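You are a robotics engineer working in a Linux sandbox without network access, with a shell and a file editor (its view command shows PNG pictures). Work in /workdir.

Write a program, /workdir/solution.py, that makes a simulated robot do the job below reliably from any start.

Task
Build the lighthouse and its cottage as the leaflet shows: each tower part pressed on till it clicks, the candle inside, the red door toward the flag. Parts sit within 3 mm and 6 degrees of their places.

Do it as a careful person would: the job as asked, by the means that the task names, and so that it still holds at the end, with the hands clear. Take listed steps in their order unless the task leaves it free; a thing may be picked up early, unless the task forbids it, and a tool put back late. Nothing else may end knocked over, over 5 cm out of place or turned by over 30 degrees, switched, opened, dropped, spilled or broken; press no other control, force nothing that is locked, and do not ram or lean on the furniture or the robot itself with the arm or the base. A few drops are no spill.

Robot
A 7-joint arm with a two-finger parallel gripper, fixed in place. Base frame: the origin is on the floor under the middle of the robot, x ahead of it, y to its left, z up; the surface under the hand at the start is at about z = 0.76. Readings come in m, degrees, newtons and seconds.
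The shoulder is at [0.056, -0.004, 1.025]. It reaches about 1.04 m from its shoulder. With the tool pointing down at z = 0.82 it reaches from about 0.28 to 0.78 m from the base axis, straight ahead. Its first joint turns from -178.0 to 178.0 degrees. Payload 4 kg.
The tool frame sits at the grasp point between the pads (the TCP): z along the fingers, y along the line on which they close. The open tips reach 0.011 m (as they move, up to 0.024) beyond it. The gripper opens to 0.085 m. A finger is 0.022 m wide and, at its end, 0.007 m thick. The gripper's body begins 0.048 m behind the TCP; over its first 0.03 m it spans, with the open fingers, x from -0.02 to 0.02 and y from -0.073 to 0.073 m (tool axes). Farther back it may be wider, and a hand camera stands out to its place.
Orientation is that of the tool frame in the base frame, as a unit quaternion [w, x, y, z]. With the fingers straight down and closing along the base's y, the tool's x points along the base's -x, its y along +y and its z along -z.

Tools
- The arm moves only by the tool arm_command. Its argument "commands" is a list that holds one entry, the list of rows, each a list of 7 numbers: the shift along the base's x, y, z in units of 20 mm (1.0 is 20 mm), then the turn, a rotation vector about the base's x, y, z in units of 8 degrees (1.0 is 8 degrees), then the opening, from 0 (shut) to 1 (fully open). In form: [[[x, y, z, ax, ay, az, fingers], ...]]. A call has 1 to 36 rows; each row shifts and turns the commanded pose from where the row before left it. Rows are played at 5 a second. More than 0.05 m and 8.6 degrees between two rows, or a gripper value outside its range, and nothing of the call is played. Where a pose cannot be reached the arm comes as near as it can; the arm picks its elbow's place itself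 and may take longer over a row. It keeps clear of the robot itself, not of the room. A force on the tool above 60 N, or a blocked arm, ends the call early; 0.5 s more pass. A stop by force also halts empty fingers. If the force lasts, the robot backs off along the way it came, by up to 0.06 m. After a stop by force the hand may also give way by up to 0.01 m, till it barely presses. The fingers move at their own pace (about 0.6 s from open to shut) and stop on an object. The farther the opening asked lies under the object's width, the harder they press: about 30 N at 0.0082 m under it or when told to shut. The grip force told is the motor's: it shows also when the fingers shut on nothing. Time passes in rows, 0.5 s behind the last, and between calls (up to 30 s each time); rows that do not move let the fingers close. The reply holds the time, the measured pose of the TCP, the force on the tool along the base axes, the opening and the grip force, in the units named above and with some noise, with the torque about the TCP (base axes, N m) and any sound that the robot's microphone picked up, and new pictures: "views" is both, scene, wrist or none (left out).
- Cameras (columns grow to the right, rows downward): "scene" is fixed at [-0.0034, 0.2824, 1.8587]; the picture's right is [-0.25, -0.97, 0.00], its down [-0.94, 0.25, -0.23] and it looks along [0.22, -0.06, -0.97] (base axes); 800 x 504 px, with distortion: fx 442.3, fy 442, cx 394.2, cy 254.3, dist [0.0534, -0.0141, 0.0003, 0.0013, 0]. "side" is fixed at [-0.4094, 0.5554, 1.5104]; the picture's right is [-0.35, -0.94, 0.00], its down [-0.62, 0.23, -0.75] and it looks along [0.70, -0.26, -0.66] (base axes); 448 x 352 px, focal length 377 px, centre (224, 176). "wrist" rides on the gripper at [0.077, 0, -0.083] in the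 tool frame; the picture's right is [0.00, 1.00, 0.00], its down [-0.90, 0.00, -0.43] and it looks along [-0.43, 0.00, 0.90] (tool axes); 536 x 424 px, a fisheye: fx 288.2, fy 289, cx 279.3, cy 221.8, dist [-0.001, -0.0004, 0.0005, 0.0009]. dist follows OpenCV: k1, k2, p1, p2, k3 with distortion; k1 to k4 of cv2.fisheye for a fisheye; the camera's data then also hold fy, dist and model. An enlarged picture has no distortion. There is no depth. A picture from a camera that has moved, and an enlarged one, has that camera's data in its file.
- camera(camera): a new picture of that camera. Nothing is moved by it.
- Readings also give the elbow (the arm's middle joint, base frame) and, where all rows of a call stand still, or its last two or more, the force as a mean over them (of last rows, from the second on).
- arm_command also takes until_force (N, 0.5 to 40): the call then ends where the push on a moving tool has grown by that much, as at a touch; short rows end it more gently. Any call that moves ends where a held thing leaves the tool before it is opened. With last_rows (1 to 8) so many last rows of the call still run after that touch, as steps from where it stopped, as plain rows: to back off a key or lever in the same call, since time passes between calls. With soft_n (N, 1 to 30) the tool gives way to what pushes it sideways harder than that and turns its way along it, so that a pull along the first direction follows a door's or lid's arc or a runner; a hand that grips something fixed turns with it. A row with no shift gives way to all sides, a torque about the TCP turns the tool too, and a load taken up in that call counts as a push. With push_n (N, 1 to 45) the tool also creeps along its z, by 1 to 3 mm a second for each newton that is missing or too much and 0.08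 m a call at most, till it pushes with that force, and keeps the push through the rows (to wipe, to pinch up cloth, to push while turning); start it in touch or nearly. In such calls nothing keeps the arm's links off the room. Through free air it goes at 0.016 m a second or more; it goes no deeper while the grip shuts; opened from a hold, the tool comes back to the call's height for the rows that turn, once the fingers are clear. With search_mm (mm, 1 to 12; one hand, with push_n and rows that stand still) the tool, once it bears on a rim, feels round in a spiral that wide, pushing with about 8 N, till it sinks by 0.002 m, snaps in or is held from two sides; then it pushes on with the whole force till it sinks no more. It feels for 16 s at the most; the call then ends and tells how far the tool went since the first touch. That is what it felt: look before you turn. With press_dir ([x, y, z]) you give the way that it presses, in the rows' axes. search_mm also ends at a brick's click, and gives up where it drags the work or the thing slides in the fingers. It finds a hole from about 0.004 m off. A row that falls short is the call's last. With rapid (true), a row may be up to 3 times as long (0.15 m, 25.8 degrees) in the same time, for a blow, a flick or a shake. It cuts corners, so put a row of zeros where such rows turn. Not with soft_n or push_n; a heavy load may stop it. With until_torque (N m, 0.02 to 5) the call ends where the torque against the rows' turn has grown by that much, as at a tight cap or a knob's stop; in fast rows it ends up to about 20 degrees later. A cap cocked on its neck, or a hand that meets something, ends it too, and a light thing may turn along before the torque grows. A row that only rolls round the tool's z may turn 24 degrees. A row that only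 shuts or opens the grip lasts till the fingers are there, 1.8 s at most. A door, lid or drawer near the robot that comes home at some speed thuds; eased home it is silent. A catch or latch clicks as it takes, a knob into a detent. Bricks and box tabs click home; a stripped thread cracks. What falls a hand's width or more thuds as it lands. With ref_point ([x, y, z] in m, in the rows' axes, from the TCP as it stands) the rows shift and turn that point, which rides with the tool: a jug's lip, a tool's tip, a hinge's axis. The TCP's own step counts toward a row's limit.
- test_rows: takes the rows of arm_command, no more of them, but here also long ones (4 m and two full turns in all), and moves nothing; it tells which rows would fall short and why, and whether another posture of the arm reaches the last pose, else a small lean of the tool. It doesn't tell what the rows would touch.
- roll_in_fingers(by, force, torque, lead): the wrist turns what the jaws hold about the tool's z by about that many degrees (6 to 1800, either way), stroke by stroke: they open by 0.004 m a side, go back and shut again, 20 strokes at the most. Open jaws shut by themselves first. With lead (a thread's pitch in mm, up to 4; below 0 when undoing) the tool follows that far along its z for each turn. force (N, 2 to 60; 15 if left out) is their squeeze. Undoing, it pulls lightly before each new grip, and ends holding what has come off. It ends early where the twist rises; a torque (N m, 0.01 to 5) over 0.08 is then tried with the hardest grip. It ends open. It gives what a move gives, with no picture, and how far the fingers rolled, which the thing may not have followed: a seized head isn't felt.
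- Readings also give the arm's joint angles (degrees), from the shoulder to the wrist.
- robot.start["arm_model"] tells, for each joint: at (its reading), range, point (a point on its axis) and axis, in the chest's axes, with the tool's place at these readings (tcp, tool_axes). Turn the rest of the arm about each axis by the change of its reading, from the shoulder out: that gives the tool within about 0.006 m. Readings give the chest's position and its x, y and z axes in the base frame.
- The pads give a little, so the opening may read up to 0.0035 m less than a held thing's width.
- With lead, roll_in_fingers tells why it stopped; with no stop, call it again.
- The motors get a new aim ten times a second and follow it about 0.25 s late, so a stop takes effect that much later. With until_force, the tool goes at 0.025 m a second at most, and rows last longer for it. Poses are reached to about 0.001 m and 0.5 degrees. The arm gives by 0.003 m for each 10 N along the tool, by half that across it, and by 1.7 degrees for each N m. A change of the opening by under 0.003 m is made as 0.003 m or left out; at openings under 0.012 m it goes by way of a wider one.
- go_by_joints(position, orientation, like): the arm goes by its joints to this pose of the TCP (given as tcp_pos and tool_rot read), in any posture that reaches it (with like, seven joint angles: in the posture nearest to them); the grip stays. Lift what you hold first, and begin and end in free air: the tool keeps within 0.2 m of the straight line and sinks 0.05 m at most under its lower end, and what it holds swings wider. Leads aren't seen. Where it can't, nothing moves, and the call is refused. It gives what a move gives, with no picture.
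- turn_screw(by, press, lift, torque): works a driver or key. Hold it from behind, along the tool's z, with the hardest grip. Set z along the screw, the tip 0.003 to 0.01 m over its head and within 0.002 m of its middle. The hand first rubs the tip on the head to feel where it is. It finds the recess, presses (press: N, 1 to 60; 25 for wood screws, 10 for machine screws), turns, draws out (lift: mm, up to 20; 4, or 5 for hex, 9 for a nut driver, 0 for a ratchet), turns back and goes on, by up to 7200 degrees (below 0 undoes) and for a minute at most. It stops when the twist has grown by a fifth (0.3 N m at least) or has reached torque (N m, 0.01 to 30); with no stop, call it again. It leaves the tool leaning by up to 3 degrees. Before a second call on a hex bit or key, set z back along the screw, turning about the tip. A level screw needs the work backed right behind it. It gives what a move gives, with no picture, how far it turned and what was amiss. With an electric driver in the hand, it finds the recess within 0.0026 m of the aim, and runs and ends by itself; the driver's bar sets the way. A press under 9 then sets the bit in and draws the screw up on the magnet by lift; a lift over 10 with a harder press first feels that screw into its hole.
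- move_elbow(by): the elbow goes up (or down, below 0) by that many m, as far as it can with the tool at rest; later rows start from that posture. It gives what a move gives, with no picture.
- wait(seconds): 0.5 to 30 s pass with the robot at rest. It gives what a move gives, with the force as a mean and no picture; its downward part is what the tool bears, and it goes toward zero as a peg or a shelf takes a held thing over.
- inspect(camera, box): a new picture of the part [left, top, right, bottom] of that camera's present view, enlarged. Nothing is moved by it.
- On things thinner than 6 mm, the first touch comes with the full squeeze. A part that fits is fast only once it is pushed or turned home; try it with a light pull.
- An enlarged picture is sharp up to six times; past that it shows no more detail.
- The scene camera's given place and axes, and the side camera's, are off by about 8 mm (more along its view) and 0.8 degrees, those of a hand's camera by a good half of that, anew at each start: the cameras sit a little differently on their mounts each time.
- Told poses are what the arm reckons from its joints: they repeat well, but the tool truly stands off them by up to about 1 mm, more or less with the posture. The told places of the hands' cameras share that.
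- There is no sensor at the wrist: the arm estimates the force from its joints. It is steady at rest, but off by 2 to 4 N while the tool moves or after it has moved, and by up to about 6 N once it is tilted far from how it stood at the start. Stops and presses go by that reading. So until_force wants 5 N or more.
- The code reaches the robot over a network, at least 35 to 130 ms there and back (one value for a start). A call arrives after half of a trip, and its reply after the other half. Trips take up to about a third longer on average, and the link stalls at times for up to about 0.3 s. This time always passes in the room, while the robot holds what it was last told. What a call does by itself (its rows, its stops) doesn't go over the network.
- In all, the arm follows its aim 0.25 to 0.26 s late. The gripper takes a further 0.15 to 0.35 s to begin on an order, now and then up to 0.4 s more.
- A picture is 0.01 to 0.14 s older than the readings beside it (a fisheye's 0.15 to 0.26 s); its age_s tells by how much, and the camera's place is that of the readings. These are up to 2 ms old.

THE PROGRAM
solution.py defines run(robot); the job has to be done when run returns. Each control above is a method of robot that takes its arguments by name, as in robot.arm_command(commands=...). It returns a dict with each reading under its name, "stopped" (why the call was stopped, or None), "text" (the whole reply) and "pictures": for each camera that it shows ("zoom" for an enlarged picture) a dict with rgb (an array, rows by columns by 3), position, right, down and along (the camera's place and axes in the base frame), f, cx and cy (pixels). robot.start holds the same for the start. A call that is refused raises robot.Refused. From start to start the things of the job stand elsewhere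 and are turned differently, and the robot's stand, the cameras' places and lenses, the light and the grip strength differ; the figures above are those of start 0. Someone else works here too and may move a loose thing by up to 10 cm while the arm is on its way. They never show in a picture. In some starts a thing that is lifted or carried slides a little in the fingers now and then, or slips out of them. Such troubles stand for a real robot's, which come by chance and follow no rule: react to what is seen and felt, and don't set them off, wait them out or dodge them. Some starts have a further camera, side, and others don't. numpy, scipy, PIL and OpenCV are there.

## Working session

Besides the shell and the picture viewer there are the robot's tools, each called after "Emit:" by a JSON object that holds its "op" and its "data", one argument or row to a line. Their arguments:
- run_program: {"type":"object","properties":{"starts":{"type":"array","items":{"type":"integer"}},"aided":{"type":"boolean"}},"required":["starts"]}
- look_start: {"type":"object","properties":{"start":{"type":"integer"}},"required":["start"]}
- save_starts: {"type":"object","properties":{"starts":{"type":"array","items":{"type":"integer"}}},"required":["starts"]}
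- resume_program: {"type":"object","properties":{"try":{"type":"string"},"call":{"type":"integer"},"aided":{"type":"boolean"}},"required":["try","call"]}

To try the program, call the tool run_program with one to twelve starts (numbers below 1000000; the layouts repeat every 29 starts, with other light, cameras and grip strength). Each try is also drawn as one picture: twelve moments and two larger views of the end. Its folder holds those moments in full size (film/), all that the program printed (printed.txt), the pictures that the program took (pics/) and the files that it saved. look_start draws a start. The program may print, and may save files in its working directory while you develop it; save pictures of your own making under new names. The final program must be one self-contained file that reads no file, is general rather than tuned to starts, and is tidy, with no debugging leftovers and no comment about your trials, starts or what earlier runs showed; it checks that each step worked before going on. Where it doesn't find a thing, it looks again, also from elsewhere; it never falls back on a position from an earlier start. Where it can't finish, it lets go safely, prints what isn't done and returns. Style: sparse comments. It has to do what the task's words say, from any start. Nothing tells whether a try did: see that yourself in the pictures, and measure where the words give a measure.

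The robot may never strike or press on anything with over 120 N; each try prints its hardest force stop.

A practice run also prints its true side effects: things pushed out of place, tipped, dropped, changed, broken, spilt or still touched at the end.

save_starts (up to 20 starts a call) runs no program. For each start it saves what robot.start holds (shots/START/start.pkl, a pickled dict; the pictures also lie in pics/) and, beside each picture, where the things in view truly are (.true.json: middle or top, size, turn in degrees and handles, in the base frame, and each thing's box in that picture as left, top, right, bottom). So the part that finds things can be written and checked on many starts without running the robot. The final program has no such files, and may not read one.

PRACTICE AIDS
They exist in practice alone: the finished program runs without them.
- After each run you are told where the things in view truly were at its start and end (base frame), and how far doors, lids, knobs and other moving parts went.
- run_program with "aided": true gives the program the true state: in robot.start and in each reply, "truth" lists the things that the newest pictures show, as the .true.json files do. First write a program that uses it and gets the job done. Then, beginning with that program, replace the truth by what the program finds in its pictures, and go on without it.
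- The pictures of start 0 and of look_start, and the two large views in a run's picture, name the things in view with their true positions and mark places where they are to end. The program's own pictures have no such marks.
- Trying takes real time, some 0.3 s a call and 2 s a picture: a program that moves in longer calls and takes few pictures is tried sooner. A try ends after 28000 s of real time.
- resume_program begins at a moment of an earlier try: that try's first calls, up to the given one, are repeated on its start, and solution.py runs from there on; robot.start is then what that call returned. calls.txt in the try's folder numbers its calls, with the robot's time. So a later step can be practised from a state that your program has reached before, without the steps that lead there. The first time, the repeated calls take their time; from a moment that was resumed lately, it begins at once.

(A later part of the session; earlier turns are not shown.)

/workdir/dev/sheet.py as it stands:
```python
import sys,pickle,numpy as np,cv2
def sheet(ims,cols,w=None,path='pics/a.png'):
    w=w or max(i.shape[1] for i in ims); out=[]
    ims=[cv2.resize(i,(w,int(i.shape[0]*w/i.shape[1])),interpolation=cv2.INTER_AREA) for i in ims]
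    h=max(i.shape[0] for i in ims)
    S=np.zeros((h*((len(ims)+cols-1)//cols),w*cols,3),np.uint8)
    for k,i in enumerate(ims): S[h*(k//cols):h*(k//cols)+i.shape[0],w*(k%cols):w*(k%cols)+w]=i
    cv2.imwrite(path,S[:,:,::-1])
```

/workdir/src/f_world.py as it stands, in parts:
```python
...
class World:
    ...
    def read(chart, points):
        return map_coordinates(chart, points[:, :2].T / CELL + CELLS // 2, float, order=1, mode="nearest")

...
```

```bash
cd /workdir && cat src/j_scout.py src/g_find.py
```

```text
# ---------------------------------------------------------------- looking round

# where the camera stands: distance, lean away from the robot, lean to its left, roll
ROUND_ISLAND = [(0.21, 0, 0.5, 75), (0.3, -0.2, 0.3, 20), (0.21, 0, -0.5, -75), (0.19, 0, 0, -10)]
FROM_AFAR = [(0.42, 0, 0.35, 0), (0.42, 0, -0.35, 0)]
CLOSE_UP = [(0.2, -0.2, 0.6, 40), (0.2, -0.2, -0.6, -40)]
OVERHEAD = (0.4, 0, 0, 0)
SCAN = 0.23
NOWHERE = "it is nowhere in sight"


class Scout:
    """Takes the camera round and keeps the world up to date."""

    def __init__(self, robot, arm, world):
        self.robot, self.arm, self.world = robot, arm, world
        self.surveyed, self.stale = False, True

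    def visit(self, point, stop):
        distance, away, left, roll = stop
        out = unit(level(point))
        pose = self.arm.vantage(point, distance, Z + away * out + left * np.cross(Z, out), roll)
        if pose:
            self.arm.travel(pose)
        return pose is not None

    def views_of(self, point, half, stops):
        views = [self.arm.look(point, half) for stop in stops if self.visit(point, stop)]
        if not views:
            raise Trouble("the camera cannot get there")
        return views

    def overviews(self):
        """Views of the table: from the fixed cameras, then from the hand at several headings."""
        for name, picture in self.robot.start["pictures"].items():
            if name != "wrist":
                corners = [0, 0, *picture["rgb"].shape[1::-1]]
                yield View(self.robot.inspect(camera=name, box=corners)["pictures"]["zoom"])
        for degrees in (0, 40, 80, -40, -80):
            if self.visit(turn(Z, degrees) @ X * 0.55 + Z * self.world.table, OVERHEAD):
                yield self.arm.look_wide()

    def find_island(self):
        """Finds the island and gauges the hand camera by it. Gives the overview in which it showed."""
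        height = self.world.table + GRASS
        for overview in self.overviews():
            for spot in spot_grass(overview, height):
                if not self.visit(spot, OVERHEAD):
                    continue
                spots = spot_grass(self.arm.look_wide(), height)
                spot = min(spots or [spot], key=lambda other: np.linalg.norm(other - spot))
                view = self.arm.look(spot, 0.14)
                pose, score = sight_island(ISLAND, view, spot, 0.045, range(0, 360, 5))
                if score > 0.3 and self.gauge(view, pose):
                    return overview
        raise Trouble("the island is not in sight")

    def gauge(self, view, pose):
        """Finds how the camera sits on the hand and what colour cast it has; tells whether that worked."""
        arm, world = self.arm, self.world
        world.move_island(pose)
        sightings = [(view, view.pose.inv() @ pose)]
        for stop in ROUND_ISLAND:
            if self.visit(pose.p, stop):
                view = arm.look(pose.p, 0.09)
                seen, score = sight_island(ISLAND, view, level(pose.p) + Z * (world.table + GRASS), 0.018,
                                           [heading(pose.R[:, 0])])
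                if score > 0.3:
                    sightings.append((view, view.pose.inv() @ seen))
        if len(sightings) < 4:
            return False
        arm.mount, island = calibrate(sightings, world.table)
        arm.cast = np.median([view.cast_by("grass", island(LAWN)) for view, _ in sightings], 0)
        world.move_island(island)
        world.table = island.p[2] - GRASS
        return True

    def refit_island(self, views, others):
        """Follows a small shift of the island; tells whether the views show it there."""
        world, shape = self.world, self.world.assembly()
        pose = fit(shape, world.island, views, (2, 1.5, 1, 0.7, 0.5, 0.3, 0.2), stiffness_of(0.01, 0.5, 3, 0.5), others)
        seen = appraise(shape, pose, views, others, False) > 0.3
        if seen:
            world.move_island(pose)
        return seen

    def check_island(self, view, held=()):
        """Refits the island where it was, or else looks for it again; tells whether it had stayed."""
        world, shape = self.world, self.world.assembly()
        if self.refit_island([view], held):
            return True
        for stop in (OVERHEAD, *FROM_AFAR):
            if not self.visit(world.island.p, stop):
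                continue
            view = self.arm.look(world.island.p, 0.22)
            last = world.island.p
            spots = [spot for spot in spot_grass(view, last[2]) if np.linalg.norm(spot - last) < 0.2]
            for spot in spots[:1] + [last]:
                pose, score = sight_island(shape, self.arm.look(spot, 0.15), spot, 0.045, range(0, 360, 5))
                if score > 0.3:
                    world.move_island(Pose(pose.R, level(pose.p) + Z * last[2]))
                    return False
        raise Trouble("the island is not in sight")

    def note_board(self, views, near, spread, yaws):
        """Takes note of a board near a point, and of the block on it, if the views show them."""
        world = self.world
        score, board = sight_flat(BOARD_ON_CLOTH, views, level(near) + Z * world.table, spread, yaws, 0.005)
        if score > 0.5:
            world.boards = [other for other in world.boards if np.linalg.norm(other.p - board.p) > 0.2] + [board]
            score, holder = sight_flat(HOLDER, views, board.p, 0.125, [heading(board.R[:, 0])], 0.003)
            world.holder = holder if score > 0.4 else world.holder

    def survey(self):
        """Finds the island, the boards and as many parts as show on and round the boards."""
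        world, scenes = self.world, []
        overview = self.find_island()
        side = np.cross(Z, unit(level(world.island.p)))
        for shift in (0, 0.3, -0.3):
            wide = self.arm.look_wide() if self.visit(world.island.p + shift * side, OVERHEAD) else overview
            world.map_table([wide])
            for _, rough in spot_boards([wide] if shift else [overview, wide], world.island.p, world.table):
                if all(np.linalg.norm(rough.p - board.p) > 0.15 for board in world.boards):
                    views = self.views_of(rough.p, SCAN, FROM_AFAR)
                    self.note_board(views, rough.p, 0.05, heading(rough.R[:, 0]) + np.r_[-8:9:4, 82:99:4])
                    world.map_table(views)
                    scenes.append((views, rough.p, SCAN))
            if len(world.boards) > 1:
                break
        take_stock(world.parts, scenes, world)
        self.surveyed = True

    def catch_up(self):
        """At first, and after a surprise, makes sure that every part is accounted for."""
        if not self.stale:
            return
        if self.surveyed:
            with contextlib.suppress(Trouble):
                self.update(self.scan(self.world.littered[-1]))
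        else:
            self.survey()
        self.stale = False
        for part in self.world.parts:
            if part.doubtful or not part.pose:
                with contextlib.suppress(Trouble):
                    self.locate(part)

    def review(self, views, but=None):
        """Updates the loose parts that the views should show."""
        for part in self.world.parts:
            if part.pose and not part.placed and part is not but and not still_there(part, views, self.world):
                part.lose()

    def scan(self, centre, scale=1.0):
        world = self.world
        views = self.views_of(centre, SCAN * scale, np.multiply(FROM_AFAR, [scale, 1, 1, 1]))
        for board in list(world.boards):
            if np.linalg.norm(board.p - centre) < 0.15 and edge_score(BOARD_ON_CLOTH, board, views) < 0.45:
                self.note_board(views, board.p, 0.12, heading(board.R[:, 0]) + np.r_[-44:45:4])
        world.map_table(views)
        self.review(views)
        return views, centre, SCAN * scale

    def update(self, scene):
        take_stock([part for part in self.world.parts if not part.pose], [scene], self.world)

    def haunts(self, part):
        """The (centre, scale) of the scans for a part: where it was last, the boards, the island, along the table,
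        and then the boards again from closer."""
        world = self.world
        side = np.cross(Z, unit(level(world.island.p))) if len(world.boards) < 2 else unit(
            world.boards[0].p - world.boards[1].p)
        places = [board.p for board in world.boards] + [world.island.p + shift * side for shift in (0, 0.55, -0.55)]
        if part.last_at is not None:
            places = [part.last_at] + sorted(places, key=lambda place: np.linalg.norm(place - part.last_at))
        quarters = box([-0.07, 0.07], [-0.06, 0.06], [0])
        return ([(level(place) + Z * (world.table + BOARD_TOP), 1.0) for place in places]
                + [(place, 0.55) for board in world.boards for place in board(quarters)])

    def confirm(self, part):
        """Looks closely at a part; tells whether it is where it was thought to be."""
        world, shape = self.world, part.shape
        centre, others = part.pose(shape.middle), world.things(part)
        views = self.views_of(centre, max(0.07, shape.radius + 0.025), CLOSE_UP)
        self.review(views, part)
        if world.at_seat(part):
            found = sightings_at_seat(part, part.pose, views, world)
        else:
            pose = fit(shape, part.pose, views, np.geomspace(3, 0.3, 9), others=others)
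            found = sightings_of(part, views, centre, 0.021, world) + [(credit(part, pose, views, world), pose)]
        score, pose = max(found, key=lambda f: f[0])
        if score < (SURE if shape.clear and not world.at_seat(part) else 0.25):
            part.not_at.append(centre)
            part.lose()
            return False
        if part.reversible and pose.R[:, 2] @ part.pose.R[:, 2] < 0:
            pose = part.upended(pose)
        part.pose, part.views, part.doubtful = pose, views, False
        if world.at_seat(part):
            self.refit_island(views, [(shape, pose)])
        if part.marks is not None:
            self.face(part, views)
        return True

    def face(self, part, views):
        """Tells the turn of a part by its windows, or by its door, for which a long wall has to show."""
        pose, margin = face_marks(part, part.pose, views, self.world.things(part))
        centre = pose(part.shape.middle)
        out = unit(level(centre))
        for normal in sorted((pose.R[:, 1], -pose.R[:, 1]), key=lambda normal: normal @ out):
            stop = (0.22, 0.65 * normal @ out, 0.65 * normal @ np.cross(Z, out), 0)
            if not part.round and margin < 0.6 and self.visit(centre, stop):
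                views = views + [self.arm.look(centre, 0.05)]
                pose, margin = face_marks(part, pose, views, self.world.things(part))
        part.pose = pose

    def locate(self, part):
        """Makes sure of a loose part's pose, hunting for it if need be."""
        world, was_at_seat = self.world, part.pose and self.world.at_seat(part)
        if part.pose and self.confirm(part):
            return
        if part.handled:
            part.strayed = True
            stayed = self.check_island(*self.views_of(world.island.p, 0.14, [OVERHEAD]))
            if not (stayed and was_at_seat):
                last_at, part.pose = part.last_at, world.island @ part.seat
                if self.confirm(part):
                    return
                part.last_at = last_at
        for centre, scale in self.haunts(part):
            try:
                scene = self.scan(centre, scale)
            except Trouble:
                continue
            for _ in range(3):
                self.update(scene)
                if not part.pose:
                    break
                if self.confirm(part):
                    return
        part.not_at.clear()
        raise Trouble(NOWHERE)


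# ---------------------------------------------------------------- finding things

SURE, LIKELY = 0.36, 0.22


def spot_grass(view, height):
    """The middles of the large patches of grass within the arm's reach, the largest first."""
    places = grid(Z * height, 0.9, 0.01)
    side = int(np.sqrt(len(places)))
    green, spots = view.tint("grass", places), []
    share = cv2.blur(green.reshape(side, side), (11, 11)).ravel()
    while share.max() > 0.35 and len(spots) < 3:
        near = np.linalg.norm(places - places[share.argmax()], axis=1) < 0.15
        spots.append(np.average(places[near], 0, green[near]))
        share[near] = 0
    return spots


def sight_island(shape, view, near, spread, yaws, others=()):
    """The island's pose as one view shows it, and the score."""
    places = grid(near + Z * shape.skin[:, 2].min(), spread, 3 * MM)
    poses = [fit(shape, pose, [view], (3, 2, 1.5, 1.5, 1, 1, 0.6), stiffness_of(0.5, 5, 5, 10), others)
             for _, pose in search(shape, [turn(Z, yaw) for yaw in yaws], places, [view], 3 * MM, 1)[:3]]
    pose = max(poses, key=lambda pose: edge_score(shape, pose, [view], others, 0.5))
    pose = fit(shape, pose, [view], (0.6, 0.4, 0.3, 0.2, 0.2), stiffness_of(2, 5, 5, 10), others)
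    return pose, appraise(shape, pose, [view], others, False)


def calibrate(sightings, table):
    """How the camera sits on the hand, and the island's pose, from (view, island in the camera's frame)."""
    first = sightings[0][0].pose @ sightings[0][1]
    centre = ISLAND.middle

    def unpack(x):
        mount = Pose().turned(spin(x[:3]), CAMERA.p).shifted(x[3:6])
        return mount, Pose(turn(Z, x[6]), x[7:])

    def misfit(x):
        mount, island = unpack(x)
        terms = [x[:3] / np.radians(0.6), x[3:6] / (5 * MM), [(x[9] - table - GRASS) / (2 * MM)]]
        for view, seen in sightings:
            view.correct(mount)
            pose = view.pose @ seen
            terms += [(pose(centre) - island(centre)) / (0.5 * MM),
                      np.degrees(rotvec(pose.R @ island.R.T)) / [0.5, 0.5, 0.15]]
        return np.concatenate(terms)

    guess = np.r_[np.zeros(6), heading(first.R[:, 0]), first.p]
    x = least_squares(misfit, guess, loss="soft_l1", f_scale=2, x_scale="jac").x
    return unpack(x)


def spot_boards(views, near, table):
    """The rough poses of the wooden boards that lie on the cloth round a point."""
    places = grid(level(near) + Z * table, 0.6, 0.01)
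    places = places[np.max([view.tint("wood", places) for view in views], 0) > 0.3]
    boards = []
    for score, pose in search(BOARD_ON_CLOTH, [turn(Z, yaw) for yaw in range(0, 180, 6)], places, views, 0.01, 0.25):
        if all(np.linalg.norm(pose.p - other.p) > 0.22 for _, other in boards):
            boards.append((score, pose))
    return boards[:2]


def appraise(shape, pose, views, others=(), by_colour=True):
    """From 0 to 1: how well the views bear out that the shape is there."""
    blur = 0.7 / min(view.scale(pose.p) for view in views) / MM
    score = edge_score(shape, pose, views, others, blur)
    return score * (0.3 + 0.7 * colour_score(shape, pose, views, others)) if by_colour else score


def sight_flat(shape, views, near, spread, yaws, reach):
    """The pose of a thing that lies flat with its foot at the height of a point, and the score."""
    found = search(shape, [turn(Z, yaw) for yaw in yaws], grid(near, spread, reach), views, reach, 1)
    poses = [fit(shape, pose, views, reach / MM * np.array([1, 0.7, 0.5, 0.3, 0.2]), FLAT) for _, pose in found[:5]]
    return max(((edge_score(shape, pose, views), pose) for pose in poses), key=lambda f: f[0])


def credit(part, pose, views, world):
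    """The appraisal of a loose part, lowered where it would hang in the air or lie in an unusual way."""
    others = world.things(part)
    hover = abs(world.room(pose(part.shape.skin), world.ground() + others).min())
    usual = not part.stands or angle(pose.R[:, 2], Z) < 35
    doubt = 0.0035 + 0.013 * np.linalg.norm(pose.p - views[0].pose.p)
    borne = 0.5 + 0.5 * np.exp(-(hover / doubt) ** 4)
    return appraise(part.shape, pose, views, others) * borne * (1 if usual else 0.9 if part.handled else 0.8)


def sightings_of(part, views, centre, half, world, thorough=True):
    """The likely poses of a part round a point, as (score, pose), best first."""
    shape, others = part.shape, world.things(part)
    places = grid(centre, half, 3 * MM)
    places[:, 2] = world.floor(places)
    shown = np.array([view.holds(view.project(places)) for view in views])
    likely = shown.any(0) & world.open_table(places)
    if half > 0.05:
        likely &= world.room(places + Z * 0.008, [body for body in world.bodies(part) if body[0] is not SHORE]) > 0
        for point in part.not_at:
            likely &= np.linalg.norm((places - point)[:, :2], axis=1) > 0.02
    if part.colour:
        rises = np.outer([0.003, 0.01, 0.018] if thorough else [0.01 if part.stands else 0.003], Z)
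        around = places[:, None] + np.vstack([Z * 0, circle(6) * 3.5 * MM]) + rises[:, None, None]
        suits = np.array([view.tint(part.colour, around).mean(2) > 0.35 for view in views])
        likely &= (suits | ~shown[:, None]).all(0).any(0)
    else:
        around = places[:, None] + circle(8) * 0.035
        bare = [sum(view.tint(hue, around) for hue in ("cloth", "wood", "grass")).mean(1) > 0.3 for view in views]
        likely &= (bare | ~shown).all(0)
    starts = []
    for _, pose in search(shape, part.turns(thorough), places[likely], views, 3 * MM):
        if len(starts) < 10 and all(np.linalg.norm(pose(shape.middle) - other(shape.middle)) > 0.012
                                    or np.abs(part.look(pose.R) - part.look(other.R)).max() > 0.3 for other in starts):
            starts.append(pose)
    last = max(0.3, 0.6 / views[0].scale(centre) / MM)
    poses = [fit(shape, pose, views, np.geomspace(3, last, 9), others=others) for pose in starts]
    return sorted(((credit(part, pose, views, world), pose) for pose in poses), key=lambda f: -f[0])


def sightings_at_seat(part, guess, views, world):
    """The likely poses of a part that is on its seat, or caught askew on it, as (score, pose)."""
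    shape, others, seat = part.shape, world.things(part), world.island @ part.seat
    turns = [seat.R @ turn(Z, yaw) for yaw in range(0, 1 if part.round else part.period, 6)]
    leaning = [turn(axis, 15) @ seat.R for axis in circle(8)]
    starts = [guess] + [pose for turns in (turns, leaning)
                        for _, pose in search(shape, turns, grid(seat.p, 0.01, 3 * MM), views, 3 * MM, 1)[:3]]
    poses = [fit(shape, pose, views, np.geomspace(2, 0.3, 7), others=others) for pose in starts]
    return [(appraise(shape, pose, views, others), pose) for pose in poses]


def take_stock(parts, scenes, world):
    """Gives a pose to those of the parts that show in any (views, centre, half)."""
    for clear, thorough in itertools.product((False, True), repeat=2):
        offers = [(score, part, pose) for part in parts if not part.pose and part.shape.clear == clear
                  for scene in scenes for score, pose in sightings_of(part, *scene, world, thorough)]
        for score, part, pose in sorted(offers, key=lambda offer: -offer[0]):
            inside = world.room(pose(part.shape.skin), world.things(part), table=False) < -2 * MM
            middle = pose(part.shape.middle)
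            alone = all(np.linalg.norm(middle - at(shape.middle)) > 0.014 for shape, at in world.things(part))
            if not part.pose and score > (LIKELY if thorough else SURE) and inside.mean() < 0.03 and alone:
                part.pose, part.doubtful = pose, score < SURE


def still_there(part, views, world):
    """Refits a part where the views show it; tells False if they show that it is gone."""
    others = world.things(part)
    views = [view for view in views if in_sight(part.shape, part.pose, view, others) > 0.7]
    if not views:
        return True
    pose = fit(part.shape, part.pose, views, (1.5, 1, 0.7, 0.5), stiffness_of(2, 3, 3, 1.5), others)
    if appraise(part.shape, pose, views, others) < 0.2:
        return False
    if not part.placed:
        part.pose = pose
    return True


def litter(view, points, world, held):
    """The area (mm2) on the boards under these points where the view shows neither bare wood nor a known thing."""
    places = grid(level(points.mean(0)) + Z * (world.table + BOARD_TOP), 0.1, 2 * MM)
    side = int(np.sqrt(len(places)))
    plain = np.any([BOARD.distance(board.into(places) - Z * MM) < 0 for board in world.boards], 0)
    plain &= ~view.covered(places, [(solid, pose) for shape, pose in world.bodies() + held if shape is not BOARD
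                                    for solid in shape.solids])
    plain = cv2.erode(plain.reshape(side, side).astype(np.uint8), np.ones((9, 9))).ravel() > 0
    under = KDTree(points[:, :2]).query(places[:, :2])[0] < 0.012
    return 4 * int((view.strokes.max(0)[view.pixels(places)] > 30)[plain & under].sum())


def face_marks(part, pose, views, others=()):
    """Turns a pose about its axis till the part's dark patches lie where the views show them.
    Also tells how clearly that turn beats the others."""
    yaws = np.arange(0, part.period, 1.5 if part.round else 180)
    marks = np.vstack([part.marks @ turn(Z, yaw).T for yaw in yaws])
    wall = marks * [1, 1, 0] + Z * 0.026
    votes = np.zeros(len(marks))
    for view in views:
        eye, green = pose.into(view.pose.p), view.rgb[..., 1].astype(float)
        facing = (unit(eye - marks) * unit(marks * ([1, 1, 0] if part.round else [0, 1, 0]))).sum(1)
        seen = (facing > 0.2) & ~view.covered(pose(marks), others)
        dark = 1 - green[view.pixels(pose(marks))] / (green[view.pixels(pose(wall))] + 1)
        votes += seen * facing * (np.clip(dark, 0, 0.6) - 0.3)
    votes = votes.reshape(len(yaws), -1).sum(1)
    best = yaws[votes.argmax()]
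    weights = np.maximum(votes - (votes.max() + np.median(votes)) / 2, 0) + 1e-9 * (yaws == best)
    offsets = wrap(yaws - best, part.period)
    yaw = best + np.average(offsets, weights=weights * (np.abs(offsets) < 20))
    return pose @ Pose(turn(Z, yaw)), float(votes.max() - votes.min())
```

```bash
cd /workdir && cat dev/spy.py dev/block.py && ls runs | tail -15 && head -60 runs/062_start3017/printed.txt
```

```text
import pickle, time, traceback, sys
np.set_printoptions(precision=1, suppress=True, linewidth=200)
_NAMES={'cottage':'white cottage','flag':'yellow flag pole','roof':'blue cottage roof','gallery':'blue gallery','candle':'battery candle','lantern':'clear lantern','dome':'red dome'}
_S=dict(home=Pose(),n=0,T={},clock=0,log=[],b=None,seen=set())
def _say(*a): print('%4d %4.0f'%(_S['n'],_S['clock']),*a,flush=True)
class _Robot:
    def __init__(s,r): s.r=r
    def __getattr__(s,k):
        f=getattr(s.r,k)
        if k in('start','Refused'): return f
        def g(**kw):
            _S['n']+=1
            try: r=f(**kw)
            except s.r.Refused as e: _say('REFUSED',k,e); raise
            _S['clock']=r.get('clock',_S['clock'])
            if k=='inspect':
                _S['seen']=set()
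                if r.get('heard'): _say('HEARD in inspect',r['heard'])
                for t in r.get('truth',[]) or []: _S['T'][t['name']]=t; _S['seen'].add(t['name'])
                a=_S['b'].arm
                _S['log'].append(dict(n=_S['n'],told=(a.told.R,a.told.p),gap=a.gap,kw=kw,pic={k:v for k,v in r['pictures']['zoom'].items() if k!='rgb'},truth=r.get('truth'),who=[f.name for f in traceback.extract_stack()[-9:-1]]))
            elif k=='test_rows':
                if 'every row' not in r['text']: _say('  test_rows:',r['text'][:300].replace('\n',' '))
            elif (r.get('stopped') and 'as was asked' not in r['stopped']) or r.get('heard'):
                _say('  ','stop:',str(r.get('stopped')).replace('stopped in ','').replace('the force on the tool changed by as much as was asked','asked')[:60].split(';')[0],'heard:',r.get('heard'),'F',r['contact_force'],'gap',r['finger_gap'])
            return r
        return g
def _err(part,pose):
    t=_S['T'].get(_NAMES.get(part.name,part.name))
    if not t or not pose: return 'no truth' if pose else 'NO POSE'
    c=pose(part.shape.middle); off=_S.get('off',np.zeros(3))
    return 'd%s tilt %.1f/%s yaw %.0f/%s%s'%((c-off-t['centre'])*1e3,angle(pose.R[:,2],Z),t['tilt'],heading(pose.R[:,0]),t['yaw'],'' if t['name'] in _S['seen'] else ' (old)')
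def _wrap(cls,name,after=None,before=None):
    f=getattr(cls,name)
    def g(self,*a,**k):
        if before: before(self,*a)
        t=time.process_time()
        try: r=f(self,*a,**k)
        except Trouble as e:
            if name in('attempt','survey','travel'): _say('TROUBLE in',name,':',e)
            raise
        if after: after(self,r,time.process_time()-t,*a)
        return r
    setattr(cls,name,g)
def _desc(m):
    if not m: return 'NONE'
    f=lambda s:'tilt %.0f roll %.0f op %.0f c%.2f'%(angle(s.tool.R[:,2],-Z),roll_of(s.tool),s.opening*1e3,s.cost)
    return 'w%.0f pitch %.0f tip %s | %s | %s | %.2f'%(m.width*1e3,angle(m.grasp.R[:,2],-Z),(m.grasp(Z*tip_reach(m.width))*1e3).round(),f(m.take),f(m.leave),m.cost)
def _isl(w):
    t=_S['T'].get('rocky island')
    return t and '%s %.1f'%((w.island.p-_S.get('off',0)-[*t['centre'][:2],.79])*1e3,wrap(heading(w.island.R[:,0])-t['yaw']))
def _gauged(s,r,t,*a):
    _say('gauge',r,_isl(s.world),'cast',s.arm.cast*100,'mount',np.degrees(rotvec(s.arm.mount.R)),(s.arm.mount(CAMERA.p)-CAMERA.p)*1e3)
    t=_S['T'].get('rocky island'); _S['mount']=(s.arm.mount.R,s.arm.mount.p); _S['cast']=s.arm.cast
    if t: _S['off']=s.world.island.p-[*t['centre'][:2],.79]
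_wrap(Scout,'gauge',_gauged)
_wrap(Scout,'survey',lambda s,r,t:_say('survey %.0fs boards %d holder %s missing'%(t,len(s.world.boards),bool(s.world.holder)),[p.name for p in s.world.parts if not p.pose]))
_wrap(Scout,'confirm',lambda s,r,t,p:_say(' confirm',p.name,r,_err(p,p.pose),'%.2f'%appraise(p.shape,p.pose,p.views,s.world.things(p)) +(' seat %s'%(np.array(s.world.misfit(p))*[1e3,1e3,1,1]) if s.world.at_seat(p) else '') if r else ''))
_wrap(Scout,'refit_island',lambda s,r,t,v,o:len(v)>1 and _say('  refit',r,_isl(s.world)))
_wrap(Scout,'scan',lambda s,r,t,c,k=1:_say(' scan',k,c*1e3,[p.name for p in s.world.parts if not p.pose]))
_wrap(Part,'lose',lambda s,r,t:traceback.extract_stack()[-3].name=='take' or _say(' LOST',s.name))
_wrap(Scout,'check_island',lambda s,r,t,v,held=():_say(' island',r,_isl(s.world),'%.2f'%appraise(s.world.assembly(),s.world.island,[v],held,False)))
_wrap(Planner,'to_seat',lambda s,r,t,*a:_say(' to_seat',_desc(r),'%.1fs'%t))
_wrap(Planner,'to_board',lambda s,r,t,*a:_say(' to_board',_desc(r),'%.1fs'%t))
_wrap(Builder,'attempt',None,lambda s,p,d:_say('==',p.name))
_wrap(Builder,'turn_flag',lambda s,r,t,p:_say(' turned flag'))
_wrap(Builder,'set_down',None,lambda s,t,st:_S.update(home=t@s.grasp))
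_wrap(Builder,'restage',lambda s,r,t,p,m:_say(' RESTAGED',p.name))
_wrap(Mover,'travel')
_wrap(Builder,'back_off',None,lambda s,st:traceback.extract_stack()[-3].name=='reach_for' and _say('  MET at',(s.arm.pose.p-st.tool.p)*1e3,'F',s.arm.force))
_wrap(Builder,'reach_for',lambda s,r,t,p,m:_say(' reach',_err(p,p.pose),'tool err',(s.arm.pose.p-(p.pose@m.grasp).p)*1e3,'F',s.arm.force,'q',s.arm.joints.round()))
_wrap(Builder,'take',lambda s,r,t,p,m:_say(' took gap %.1f'%(s.arm.gap*1e3)))
def _cg(s,r,t,v):
    d=_S['g0'].inv()@s.grasp; s_=s.part.shape
    _say(' grasp change',(d.inv()(_S['g0'].into(s_.middle))-_S['g0'].into(s_.middle))*1e3,np.degrees(rotvec(d.R.T)),'%.2f'%appraise(s_,s.held_pose(),[v]),_err(s.part,s.held_pose()))
_wrap(Builder,'check_grasp',_cg,lambda s,v:_S.update(g0=s.grasp))
_wrap(Builder,'line_up',lambda s,r,t,seat:_say(' lined up',(s.arm.pose.p-r.p)*1e3,'%.1f'%s.arm.pose.apart(r)[1],'F',s.arm.force))
_wrap(Builder,'slide_on',lambda s,r,t,h:_say(' slid',r,(s.arm.pose.p-h.p)*1e3,'F',s.arm.force),lambda s,h:_S.update(home=h))
_wrap(Builder,'press',lambda s,r,t,p:_say(' press',p.clicked,s.arm.snaps))
_wrap(Mover,'untwist',lambda s,r,t:_say(' UNTWIST',s.joints.round()))
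_wrap(Arm,'creep',lambda s,r,t,w,l:traceback.extract_stack()[-3].name!='reach_for' and _say('   creep',(s.pose.p-_S['home'].p)*1e3,'%.1f'%s.pose.apart(_S['home'])[1],'F',s.force))
def _pr(s,r,t,p):
    if r: _S['home']=r.tool; _say(' pressing tilt %.0f roll %.0f c%.2f'%(angle(r.tool.R[:,2],-Z),roll_of(r.tool),r.cost))
_wrap(Planner,'pressing',_pr)
_wrap(Planner,'flanking',_pr,lambda s,p:_say(' MEND',p.name))
_wrap(Arm,'push',lambda s,r,t,p,f:f>10 and _say('   push',f,_S['p0'],'->',(s.pose.p-_S['home'].p)*1e3,'%.1f'%s.pose.apart(_S['home'])[1],'F',s.force,'gap %.1f'%(s.gap*1e3)),lambda s,p,f:_S.update(p0=(s.pose.p-_S['home'].p)*1e3))
_wrap(Arm,'feel_for_hole',lambda s,r,t:_say('   FEEL',r,_S['n']-_S['n0'],_S['f0'],(s.pose.p-_S['home'].p)*1e3,'F',s.force),lambda s:_S.update(n0=_S['n'],f0=(s.pose.p-_S['home'].p)*1e3))
_wrap(Arm,'ease_off',lambda s,r,t:np.linalg.norm(s.force)>4 and _say('   eased',(s.pose.p-_S['home'].p)*1e3,'F',s.force))
_sas=sightings_at_seat
def sightings_at_seat(part,guess,views,world):
    r=_sas(part,guess,views,world)
    if len(views)==1:
        sc,p=max(r,key=lambda f:f[0]); _say('   in hand %.2f guess yaw %.0f'%(sc,heading(guess.R[:,0])),_err(part,p),'rel %.0f'%wrap(heading(p.R[:,0])-heading(views[0].tool.R[:,0])),'F',_S['b'].arm.force)
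    return r
_wrap(Builder,'take',None,lambda s,p,m:p.name=='flag' and _say(' move',_desc(m)))
_init=Builder.__init__
def _binit(s,r): _S['b']=s; _init(s,r)
Builder.__init__=_binit
_run=run
def run(robot):
    for t in robot.start.get('truth',[]) or []: _S['T'][t['name']]=t
    try: _run(_Robot(robot))
    except Exception: print(traceback.format_exc())
    _say('END cpu %.0f'%time.process_time(),[p.name for p in _S['b'].world.parts if not p.placed])
    T=_S['T']; i=T.get('rocky island')
    if i:
        I=Pose(turn(Z,i['yaw']),[*i['centre'][:2],.79]); out=[]
        for p in _S['b'].world.parts:
            t=T.get(_NAMES.get(p.name,p.name)); d=(I.into(t['centre'])-p.seat(p.shape.middle))*1e3; y=wrap(t['yaw']-i['yaw'],p.period) if p.period else 0
            out.append('%s %.0f/%.0f/%d/%.0f'%(''.join(w[0] for w in p.name.split()) if ' ' in p.name else p.name[:3],np.hypot(*d[:2]),d[2],t['tilt'],y))
        _say('FINAL',' '.join(out))
    pickle.dump(dict(log=_S['log'],mount=_S.get('mount'),cast=_S.get('cast')),open('log.pkl','wb'))
    print('\n'*3000)
_lit=litter
def litter(view,points,world,held):
    r=_lit(view,points,world,held); _say(' LITTER',r,points.mean(0)*1e3); return r

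# dev: the first restage is aimed at the lantern, which the world does not know of; stop after the roof
_fs=Planner.free_spots
def free_spots(s,part):
    L=s.world.parts[9]
    if not _S.get('blocked') and L.pose and not s.world.littered:
        _S['blocked']=level(L.pose.p)+Z*min(s.world.boards,key=lambda b:np.linalg.norm(b.p-L.pose.p)).p[2]+np.random.default_rng().normal(0,1,3)*[.012,.012,0],; _S['keep']=L.pose; L.pose=None; _say('BLOCK at',_S['blocked'][0]*1e3)
    return list(_S['blocked']) if not s.world.littered and not _S.get('done') else _fs(s,part)
Planner.free_spots=free_spots
_ts=Planner.to_seat
def to_seat(s,part,limit):
    if part.name=='flag' and not _S.get('restaged'): return None
    return _ts(s,part,limit)
Planner.to_seat=to_seat
_wrap(Builder,'restage',lambda s,r,t,p,m:_S.update(restaged=1,done=1))
_tb=Planner.to_board
def to_board(s,part,limit):
    r=_tb(s,part,limit)
    if not r and not _S.get('done') and not s.world.littered:
        _S['done']=1; s.world.parts[9].pose=_S['keep']; _say('BLOCK given up'); r=_tb(s,part,limit)
    return r
Planner.to_board=to_board
_bd=Builder.build
def build(s,part):
    if part.name=='roof': raise Trouble('enough')
    if part.name=='flag': _bd(s,part)
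    elif not s.scout.surveyed: s.scout.catch_up()
Builder.build=build
060_start5032
061_start2002
061_start2080
061_start2154
061_start769
062_start3016
062_start3017
062_start3019
062_start3024
062_start3025
062_start3026
062_start3030
062_start3031
062_start3032
062_start3040
   0    0 == cottage
  17   24 gauge True [ 1.  -0.4 -0.4] 0.2 cast [ 1.1 -3.5] mount [-0.1  0.1  0.1] [  9.5  -1.7 -16.5]
  32   44 survey 44s boards 2 holder True missing []
  38   83  confirm cottage True d[0.3 0.8 1.1] tilt 0.2/0 yaw -149/-149.0 0.57
  38   83  to_seat w56 pitch 0 tip [0. 0. 8.] | tilt 0 roll -75 op 74 c0.00 | tilt 0 roll 18 op 74 c0.00 | 0.79 0.1s
  45   95  reach d[0.3 0.7 1. ] tilt 0.1/0 yaw -149/-149.0 tool err [ 0.6 -0.4  0.4] F [-2.   0.3  1.1] q [ 26.  62.  24.  51. -22.  71. -65.]
  46   97  took gap 56.1
  50  104  island True [-0.1 -0.1  0.1] 0.2 0.77
  51  104  grasp change [-0.  -0.2  0.1] [0.3 0.8 0.2] 0.64 d[-0.2 -0.1  0. ] tilt 1.0/0 yaw -37/-37.0
  54  108  grasp change [0.1 0.1 0.2] [-0.1  0.2  0.1] 0.63 d[-0.4  0.6 -0.2] tilt 0.0/1 yaw -37/-37.0
  56  110  lined up [ 0.1 -0.2 13.6] 0.0 F [-0.9 -0.6  0.3]
  59  115    creep [-0.1  0.1  0. ] 0.2 F [-2.5 -0.7  6.9]
  59  115  slid True [-0.1  0.1  0. ] F [-2.5 -0.7  6.9]
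  60  116    eased [0.  0.1 0.1] F [-3.1  1.   4.2]
  62  119 == cottage
  68  128   refit True [-0.3  0.3  1.1] 0.3
  71  132  confirm cottage True d[-1.2  1.3  2. ] tilt 0.4/0 yaw -37/-37.0 0.50 seat [0.3 0.4 0.4 0. ]
  71  132 == flag
  73  140  UNTWIST [32. 21. -1. 60.  0. 99. -4.]
  79  149  confirm flag True d[0.3 1.3 0.9] tilt 89.7/90 yaw 72/72.0 0.45
  79  149  to_seat NONE 0.1s
  79  149  to_board w13 pitch 105 tip [ 1. -3. 29.] | tilt 17 roll -25 op 31 c0.02 | tilt 16 roll 101 op 31 c0.00 | 2.34 0.4s
  79  149  move w13 pitch 105 tip [ 1. -3. 29.] | tilt 17 roll -25 op 31 c0.02 | tilt 16 roll 101 op 31 c0.00 | 2.34
  88  163  reach d[0.1 1.2 0.8] tilt 89.7/90 yaw 72/72.0 tool err [-0.1  0.1 -0.1] F [-2.6  0.8 -0.8] q [ 21.  63.  15.  50.   3.  60. -33.]
  90  166    eased [ 240.6 -266.9  -18.5] F [-3.7  1.2  1.7]
  92  169 TROUBLE in attempt : the fingers missed it
  92  169 == flag
  98  178  confirm flag True d[-0.5  1.6  0.6] tilt 89.9/90 yaw 73/73.0 0.46
  98  178  to_seat NONE 0.0s
  98  178  to_board w13 pitch 90 tip [ 1. -3. 28.] | tilt 2 roll -24 op 31 c0.09 | tilt 10 roll 101 op 31 c0.00 | 2.11 0.1s
  98  178  move w13 pitch 90 tip [ 1. -3. 28.] | tilt 2 roll -24 op 31 c0.09 | tilt 10 roll 101 op 31 c0.00 | 2.11
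 107  192  reach d[-0.3  1.2  0.4] tilt 90.5/90 yaw 73/73.0 tool err [-0.3  0.1  0.3] F [ 0.1 -0.1  1.3] q [  7.  72.   3.  25.  -6.  82. -22.]
 111  198 TROUBLE in attempt : the fingers missed it
 111  198 == flag
 117  208  confirm flag True d[-0.5  1.6  0.3] tilt 90.0/90 yaw 73/72.0 0.48
 117  208  to_seat NONE 0.0s
 117  208  to_board w13 pitch 105 tip [ 1. -3. 29.] | tilt 19 roll -24 op 31 c0.18 | tilt 16 roll 101 op 31 c0.00 | 3.84 0.2s
 117  208  move w13 pitch 105 tip [ 1. -3. 29.] | tilt 19 roll -24 op 31 c0.18 | tilt 16 roll 101 op 31 c0.00 | 3.84
 125  221  reach d[-0.6  1.5  0.5] tilt 89.9/90 yaw 73/72.0 tool err [-0.8  0.2 -0.1] F [-1.9  0.7  0.4] q [ 22.  64.  16.  47.   4.  63. -33.]
 129  227 TROUBLE in attempt : the fingers missed it
 129  227 == flag
 135  235  confirm flag True d[0.1 1.7 0.3] tilt 90.0/90 yaw 74/74.0 0.46
 135  235  to_seat NONE 0.0s
 135  235  to_board w13 pitch 90 tip [ 0. -3. 36.] | tilt 21 roll -23 op 24 c0.47 | tilt 0 roll 100 op 31 c0.00 | 3.25 0.2s
 135  235  move w13 pitch 90 tip [ 0. -3. 36.] | tilt 21 roll -23 op 24 c0.47 | tilt 0 roll 100 op 31 c0.00 | 3.25
 144  248  reach d[0.  1.4 0.7] tilt 89.9/90 yaw 74/74.0 tool err [-0.3  0.4  0. ] F [ 0.9 -0.8 -1. ] q [ -6.  67.  -9.  44. -17.  65.  -6.]
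 148  254 TROUBLE in attempt : the fingers missed it
 148  254 == flag
 154  263  confirm flag True d[-0.7  0.6  0.5] tilt 90.1/90 yaw 74/74.0 0.49
 154  263  to_seat NONE 0.0s
 154  263  to_board w13 pitch 120 tip [ 0. -1. 28.] | tilt 30 roll -25 op 31 c0.00 | tilt 30 roll 101 op 31 c0.08 | 3.26 0.1s
 154  263  move w13 pitch 120 tip [ 0. -1. 28.] | tilt 30 roll -25 op 31 c0.00 | tilt 30 roll 101 op 31 c0.08 | 3.26
 162  276  reach d[-0.6  0.7  0.4] tilt 90.3/90 yaw 74/74.0 tool err [ 0.1 -0.2 -0. ] F [-1.7 -0.2 -1.5] q [ 23.  52.  18.  82.  -5.  19. -28.]
 164  279    eased [ 234.6 -269.3  -18.7] F [-3.3  1.5  1.9]
 166  282 TROUBLE in attempt : the fingers missed it
 166  282 == flag
 172  289  confirm flag True d[-0.8  1.   0.3] tilt 90.1/90 yaw 75/75.0 0.49
 172  289  to_seat NONE 0.0s
 172  289  to_board w13 pitch 105 tip [ 1. -3. 29.] | tilt 15 roll 157 op 31 c0.44 | tilt 15 roll 38 op 31 c0.07 | 3.99 0.3s
 172  289  move w13 pitch 105 tip [ 1. -3. 29.] | tilt 15 roll 157 op 31 c0.44 | tilt 15 roll 38 op 31 c0.07 | 3.99
```

```bash
cd /workdir && ls runs/062_start3017 && sed -n 84,94p runs/062_start3017/calls.txt | cut -c1-400; grep -h "move w" runs/05[6-9]*/printed.txt runs/06*/printed.txt | awk '{print $4,$6,$8,$9,$10,$11}' | sort | uniq -c | sort -rn | head -30
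```

```text
calls.txt
film
film.png
log.pkl
pics
printed.txt
solution.py
84 157.5 s arm_command
85 159.4 s arm_command
86 160.4 s arm_command
87 161.4 s arm_command
88 163.4 s arm_command
89 165.2 s arm_command
90 166.2 s arm_command
91 168.0 s arm_command
92 169.4 s arm_command
93 169.5 s test_rows
94 172.7 s arm_command
     16 w10 0 [ 0. 0. 87.]
     12 w13 90 [ 1. -4. 28.]
     10 w10 0 [ 0. 0. 86.]
      9 w13 90 [ 1. -3. 28.]
      7 w13 60 [ 0. -2. 35.]
      6 w13 60 [ 0. -1. 36.]
      6 w13 60 [ 0. -1. 31.]
      5 w13 75 [ 1. -3. 27.]
      4 w6 120 [ 0. -1. 66.]
      4 w13 105 [ 1. -3. 29.]
      4 w13 105 [ 1. -2. 37.]
      3 w8 75 [ 1. -2. 0.]
      3 w13 90 [ 2. -4. 36.]
      3 w13 90 [ 0. 3. 36.]
      3 w13 60 [ 0. -2. 27.]
      3 w13 120 [ 0. -1. 28.]
      2 w13 90 [-2. 1. 47.] |
      2 w13 90 [ 1. -4. 36.]
      2 w13 90 [ 0. -3. 36.]
      2 w13 90 [ 0. -3. 28.]
      2 w13 75 [ 1. 3. 27.]
      2 w13 75 [ 1. -2. 27.]
      2 w13 45 [-0. -1. 28.] |
      2 w13 105 [ 1. -4. 21.]
      2 w13 105 [ 0. -2. 29.]
      1 w8 90 [-2. 4. 1.] |
      1 w8 60 [ 0. -1. -1.]
      1 w6 45 [-0. 1. 53.] |
      1 w13 90 [-3. 2. 47.] |
      1 w13 90 [ 1. 4. 28.]
```

```bash
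cd /workdir && grep -h "gauge True" runs/0[4-6]*/printed.txt | sed 's/.*mount//' | head -150 | awk '{print}' | sed 's/.*\] \[//; s/\]//' | awk '{print $3}' | sort -n | tr '\n' ' '; echo; cat dev/v2.py
```

```text
-16.5 -13.8 -11.9 -10.9 -10.7 -10.7 -10.6 -10.5 -9.4 -9.1 -8. -7.9 -7.6 -7.5 -5.9 -4.4 -4.4 -4.4 -4.2 -3.9 -3.9 -3.9 -3.9 -3.7 -3.7 -3.4 -2.6 -2.3 -1.9 -1.8 -1.3 -1.2 -1.1 -1. -0.9 -0.8 -0.8 -0.6 -0.6 -0.6 -0.5 -0.5 -0.5 -0.5 -0.4 -0.4 -0.3 -0.3 -0.3 -0.3 -0.1 -0. 0.6 0.9 1. 1. 1.1 1.2 1.2 1.3 1.8 1.9 2. 2.1 2.1 2.2 2.4 2.4 2.6 3.5 3.6 3.7 4. 4.9 5.4 5.6 5.9 6. 6.3 6.8 6.9 6.9 7. 7.1 8.3 
import sys,glob; sys.path.insert(0,'/workdir/dev')
from sheet import *
from PIL import Image
import numpy as np
r='/workdir/runs/'+sys.argv[3]; files=sorted(glob.glob(r+'/pics/*_zoom.png'),key=lambda f:int(f.split('/')[-1].split('_')[0]))
calls=[int(l.split()[0]) for l in open(r+'/calls.txt') if 'inspect' in l]
F=dict(zip(calls,files)); lo,hi=int(sys.argv[4]),int(sys.argv[5])
ns=[n for n in calls if lo<=n<=hi]; print(ns)
sheet([np.array(Image.open(F[n]).convert('RGB')) for n in ns],int(sys.argv[1]),int(sys.argv[2]))
```

```bash
cd /workdir && cat > solution.py <<'E'
import numpy as np
def run(robot):
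    s=robot.start; op=0.031/0.085
    def show(tag,r):
        t=[x for x in r.get('truth',[]) or [] if 'flag' in x['name']]
        print(tag,r['tcp_pos'],r['contact_force'],r['finger_gap'],r['finger_force'],t and (t[0]['centre'],t[0]['yaw'],t[0]['tilt']))
    print(s['tool_rot']); show('start',s)
    show('pic',robot.inspect(camera='wrist',box=[150,100,410,330]))
    for i in range(9):
        show('down %d'%(i+1),robot.arm_command(commands=[[[0,0,-0.05,0,0,0,op]]+[[0]*6+[op]]*2]))
    show('up',robot.arm_command(commands=[[[0,0,0.05,0,0,0,op]]*7+[[0]*6+[op]]*2]))
    show('shut',robot.arm_command(commands=[[[0]*7]*3]))
    show('pic',robot.inspect(camera='wrist',box=[150,100,410,330]))
E
```

```text
(no output)
```

Emit:
{"op": "resume_program", "data": {
  "try": "062_start3017",
  "call": 88,
  "aided": true
}}

```text
start 3017: the program crashed; ended at 164 s after 1 calls; force stops 0; side effects: none; picture: runs/063_start3017/film.png
truly, at the start (base frame, m): rocky island middle [0.479, 0.396, 0.78], turned -37.0 degrees; battery candle middle [0.66, 0.108, 0.785], turned 155.0 degrees; white cottage middle [0.689, 0.198, 0.787], turned -149.0 degrees; blue cottage roof middle [0.724, 0.036, 0.782], turned 50.0 degrees; yellow flag pole middle [0.791, 0.105, 0.77], turned 72.0 degrees; large white storey middle [0.351, 0.623, 0.788], turned -43.0 degrees; large red storey middle [0.198, 0.643, 0.788], turned 170.0 degrees; small white storey middle [0.161, 0.722, 0.788], turned -149.0 degrees; small red storey middle [0.298, 0.467, 0.787], turned -80.0 degrees; blue gallery middle [0.175, 0.529, 0.779], turned -133.0 degrees; clear lantern middle [0.717, 0.287, 0.788], turned 13.0 degrees; red dome middle [0.587, 0.12, 0.788], turned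 -135.0 degrees; tower board middle [0.255, 0.631, 0.764], turned -43.0 degrees
truly, at the end (base frame, m): rocky island middle [0.479, 0.396, 0.78], turned -37.0 degrees; battery candle middle [0.66, 0.108, 0.785], turned 155.0 degrees; white cottage middle [0.522, 0.372, 0.808], turned -37.0 degrees; blue cottage roof middle [0.724, 0.036, 0.782], turned 50.0 degrees; yellow flag pole middle [0.791, 0.105, 0.77], turned 72.0 degrees; large white storey middle [0.351, 0.623, 0.788], turned -43.0 degrees; large red storey middle [0.198, 0.643, 0.788], turned 170.0 degrees; small white storey middle [0.161, 0.722, 0.788], turned -149.0 degrees; small red storey middle [0.298, 0.467, 0.787], turned -80.0 degrees; blue gallery middle [0.175, 0.529, 0.779], turned -133.0 degrees; clear lantern middle [0.717, 0.287, 0.788], turned 13.0 degrees; red dome middle [0.587, 0.12, 0.788], turned -135.0 degrees; cottage board middle [0.691, 0.175, 0.775], turned -45.0 degrees; striped menu card middle [0.941, 0.229, 0.799], turned -76.0 degrees; wrapped sailboat biscuit middle [1.046, 0.148, 0.777], turned -77.0 degrees; wrapped lifebuoy biscuit middle [1.048, 0.148, 0.813], turned -77.0 degrees
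[0.101, 0.977, -0.145, 0.119]
start [0.7643, 0.1061, 0.8043] [-2.6, 0.8, -0.8] 0.0307 0.1 ([0.791, 0.105, 0.77], 72.0, 90)
Traceback (most recent call last):
  File "solution.py", line 8, in run
    show('pic',robot.inspect(camera='wrist',box=[150,100,410,330]))
    ~~~~^^^^^^^^^^^^^^^^^^^^^^^^^^^^^^^^^^^^^^^^^^^^^^^^^^^^^^^^^^^
  File "solution.py", line 6, in show
    print(tag,r['tcp_pos'],r['contact_force'],r['finger_gap'],r['finger_force'],t and (t[0]['centre'],t[0]['yaw'],t[0]['tilt']))
              ~^^^^^^^^^^^
KeyError: 'tcp_pos'
```

```bash
cd /workdir && python3 - <<'E'
s=open('solution.py').read()
s=s.replace("r['tcp_pos'],r['contact_force'],r['finger_gap'],r['finger_force']","*[r.get(k) for k in ('tcp_pos','contact_force','finger_gap','finger_force')]")
open('solution.py','w').write(s)
E
```

```text
(no output)
```

Emit:
{"op": "resume_program", "data": {
  "try": "062_start3017",
  "call": 88,
  "aided": true
}}

```text
start 3017: the program ran to its end; ended at 179 s after 13 calls; force stops 0; side effects: light flag is still touched; picture: runs/064_start3017/film.png
truly, at the start (base frame, m): rocky island middle [0.479, 0.396, 0.78], turned -37.0 degrees; battery candle middle [0.66, 0.108, 0.785], turned 155.0 degrees; white cottage middle [0.689, 0.198, 0.787], turned -149.0 degrees; blue cottage roof middle [0.724, 0.036, 0.782], turned 50.0 degrees; yellow flag pole middle [0.791, 0.105, 0.77], turned 72.0 degrees; large white storey middle [0.351, 0.623, 0.788], turned -43.0 degrees; large red storey middle [0.198, 0.643, 0.788], turned 170.0 degrees; small white storey middle [0.161, 0.722, 0.788], turned -149.0 degrees; small red storey middle [0.298, 0.467, 0.787], turned -80.0 degrees; blue gallery middle [0.175, 0.529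, 0.779], turned -133.0 degrees; clear lantern middle [0.717, 0.287, 0.788], turned 13.0 degrees; red dome middle [0.587, 0.12, 0.788], turned -135.0 degrees; tower board middle [0.255, 0.631, 0.764], turned -43.0 degrees
truly, at the end (base frame, m): rocky island middle [0.479, 0.396, 0.78], turned -37.0 degrees; battery candle middle [0.66, 0.108, 0.785], turned 155.0 degrees; white cottage middle [0.522, 0.372, 0.808], turned -37.0 degrees; blue cottage roof middle [0.724, 0.036, 0.782], turned 50.0 degrees; yellow flag pole middle [0.792, 0.106, 0.772], turned 72.0 degrees; large white storey middle [0.351, 0.623, 0.788], turned -43.0 degrees; large red storey middle [0.198, 0.643, 0.788], turned 170.0 degrees; small white storey middle [0.161, 0.722, 0.788], turned -149.0 degrees; small red storey middle [0.298, 0.467, 0.787], turned -80.0 degrees; blue gallery middle [0.175, 0.529, 0.779], turned -133.0 degrees; clear lantern middle [0.717, 0.287, 0.788], turned 13.0 degrees; red dome middle [0.587, 0.12, 0.788], turned -135.0 degrees; cottage board middle [0.691, 0.175, 0.775], turned -45.0 degrees; striped menu card middle [0.941, 0.229, 0.799], turned -76.0 degrees; wrapped sailboat biscuit middle [1.046, 0.148, 0.777], turned -77.0 degrees; wrapped lifebuoy biscuit middle [1.048, 0.148, 0.813], turned -77.0 degrees
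[0.101, 0.977, -0.145, 0.119]
start [0.7643, 0.1061, 0.8043] [-2.6, 0.8, -0.8] 0.0307 0.1 ([0.791, 0.105, 0.77], 72.0, 90)
pic None None None None ([0.791, 0.105, 0.77], 72.0, 90)
down 1 [0.7641, 0.1061, 0.8032] [-2.9, 0.6, -1.3] 0.0307 0.0 ([0.791, 0.105, 0.77], 72.0, 90)
down 2 [0.7643, 0.1061, 0.802] [-2.4, -1.1, -1.7] 0.0307 0.1 ([0.791, 0.105, 0.77], 72.0, 90)
down 3 [0.7641, 0.1059, 0.8009] [-2.0, 1.1, -0.6] 0.0307 0.1 ([0.791, 0.105, 0.77], 72.0, 90)
down 4 [0.7641, 0.1059, 0.8001] [0.1, 2.1, -2.1] 0.0307 0.0 ([0.791, 0.105, 0.77], 72.0, 90)
down 5 [0.764, 0.106, 0.7992] [-0.8, 1.7, -0.5] 0.0307 0.1 ([0.791, 0.105, 0.77], 72.0, 90)
down 6 [0.7642, 0.106, 0.7989] [-0.5, 1.6, -0.3] 0.0307 0.1 ([0.791, 0.105, 0.77], 72.0, 90)
down 7 [0.764, 0.1061, 0.798] [-0.7, 1.4, 1.6] 0.0307 0.1 ([0.791, 0.105, 0.77], 72.0, 90)
down 8 [0.7642, 0.1062, 0.7977] [-0.8, 0.9, 2.5] 0.0307 0.1 ([0.791, 0.105, 0.769], 72.0, 90)
down 9 [0.7643, 0.1063, 0.7976] [-1.4, 0.6, 4.4] 0.0307 0.0 ([0.791, 0.105, 0.769], 72.0, 90)
up [0.7636, 0.1059, 0.8024] [-2.1, -1.5, -2.0] 0.0307 0.1 ([0.791, 0.105, 0.77], 72.0, 90)
shut [0.7649, 0.1072, 0.8068] [-0.3, 1.0, 4.3] 0.0 27.1 ([0.792, 0.106, 0.772], 72.0, 90)
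pic None None None None ([0.792, 0.106, 0.772], 72.0, 90)
```

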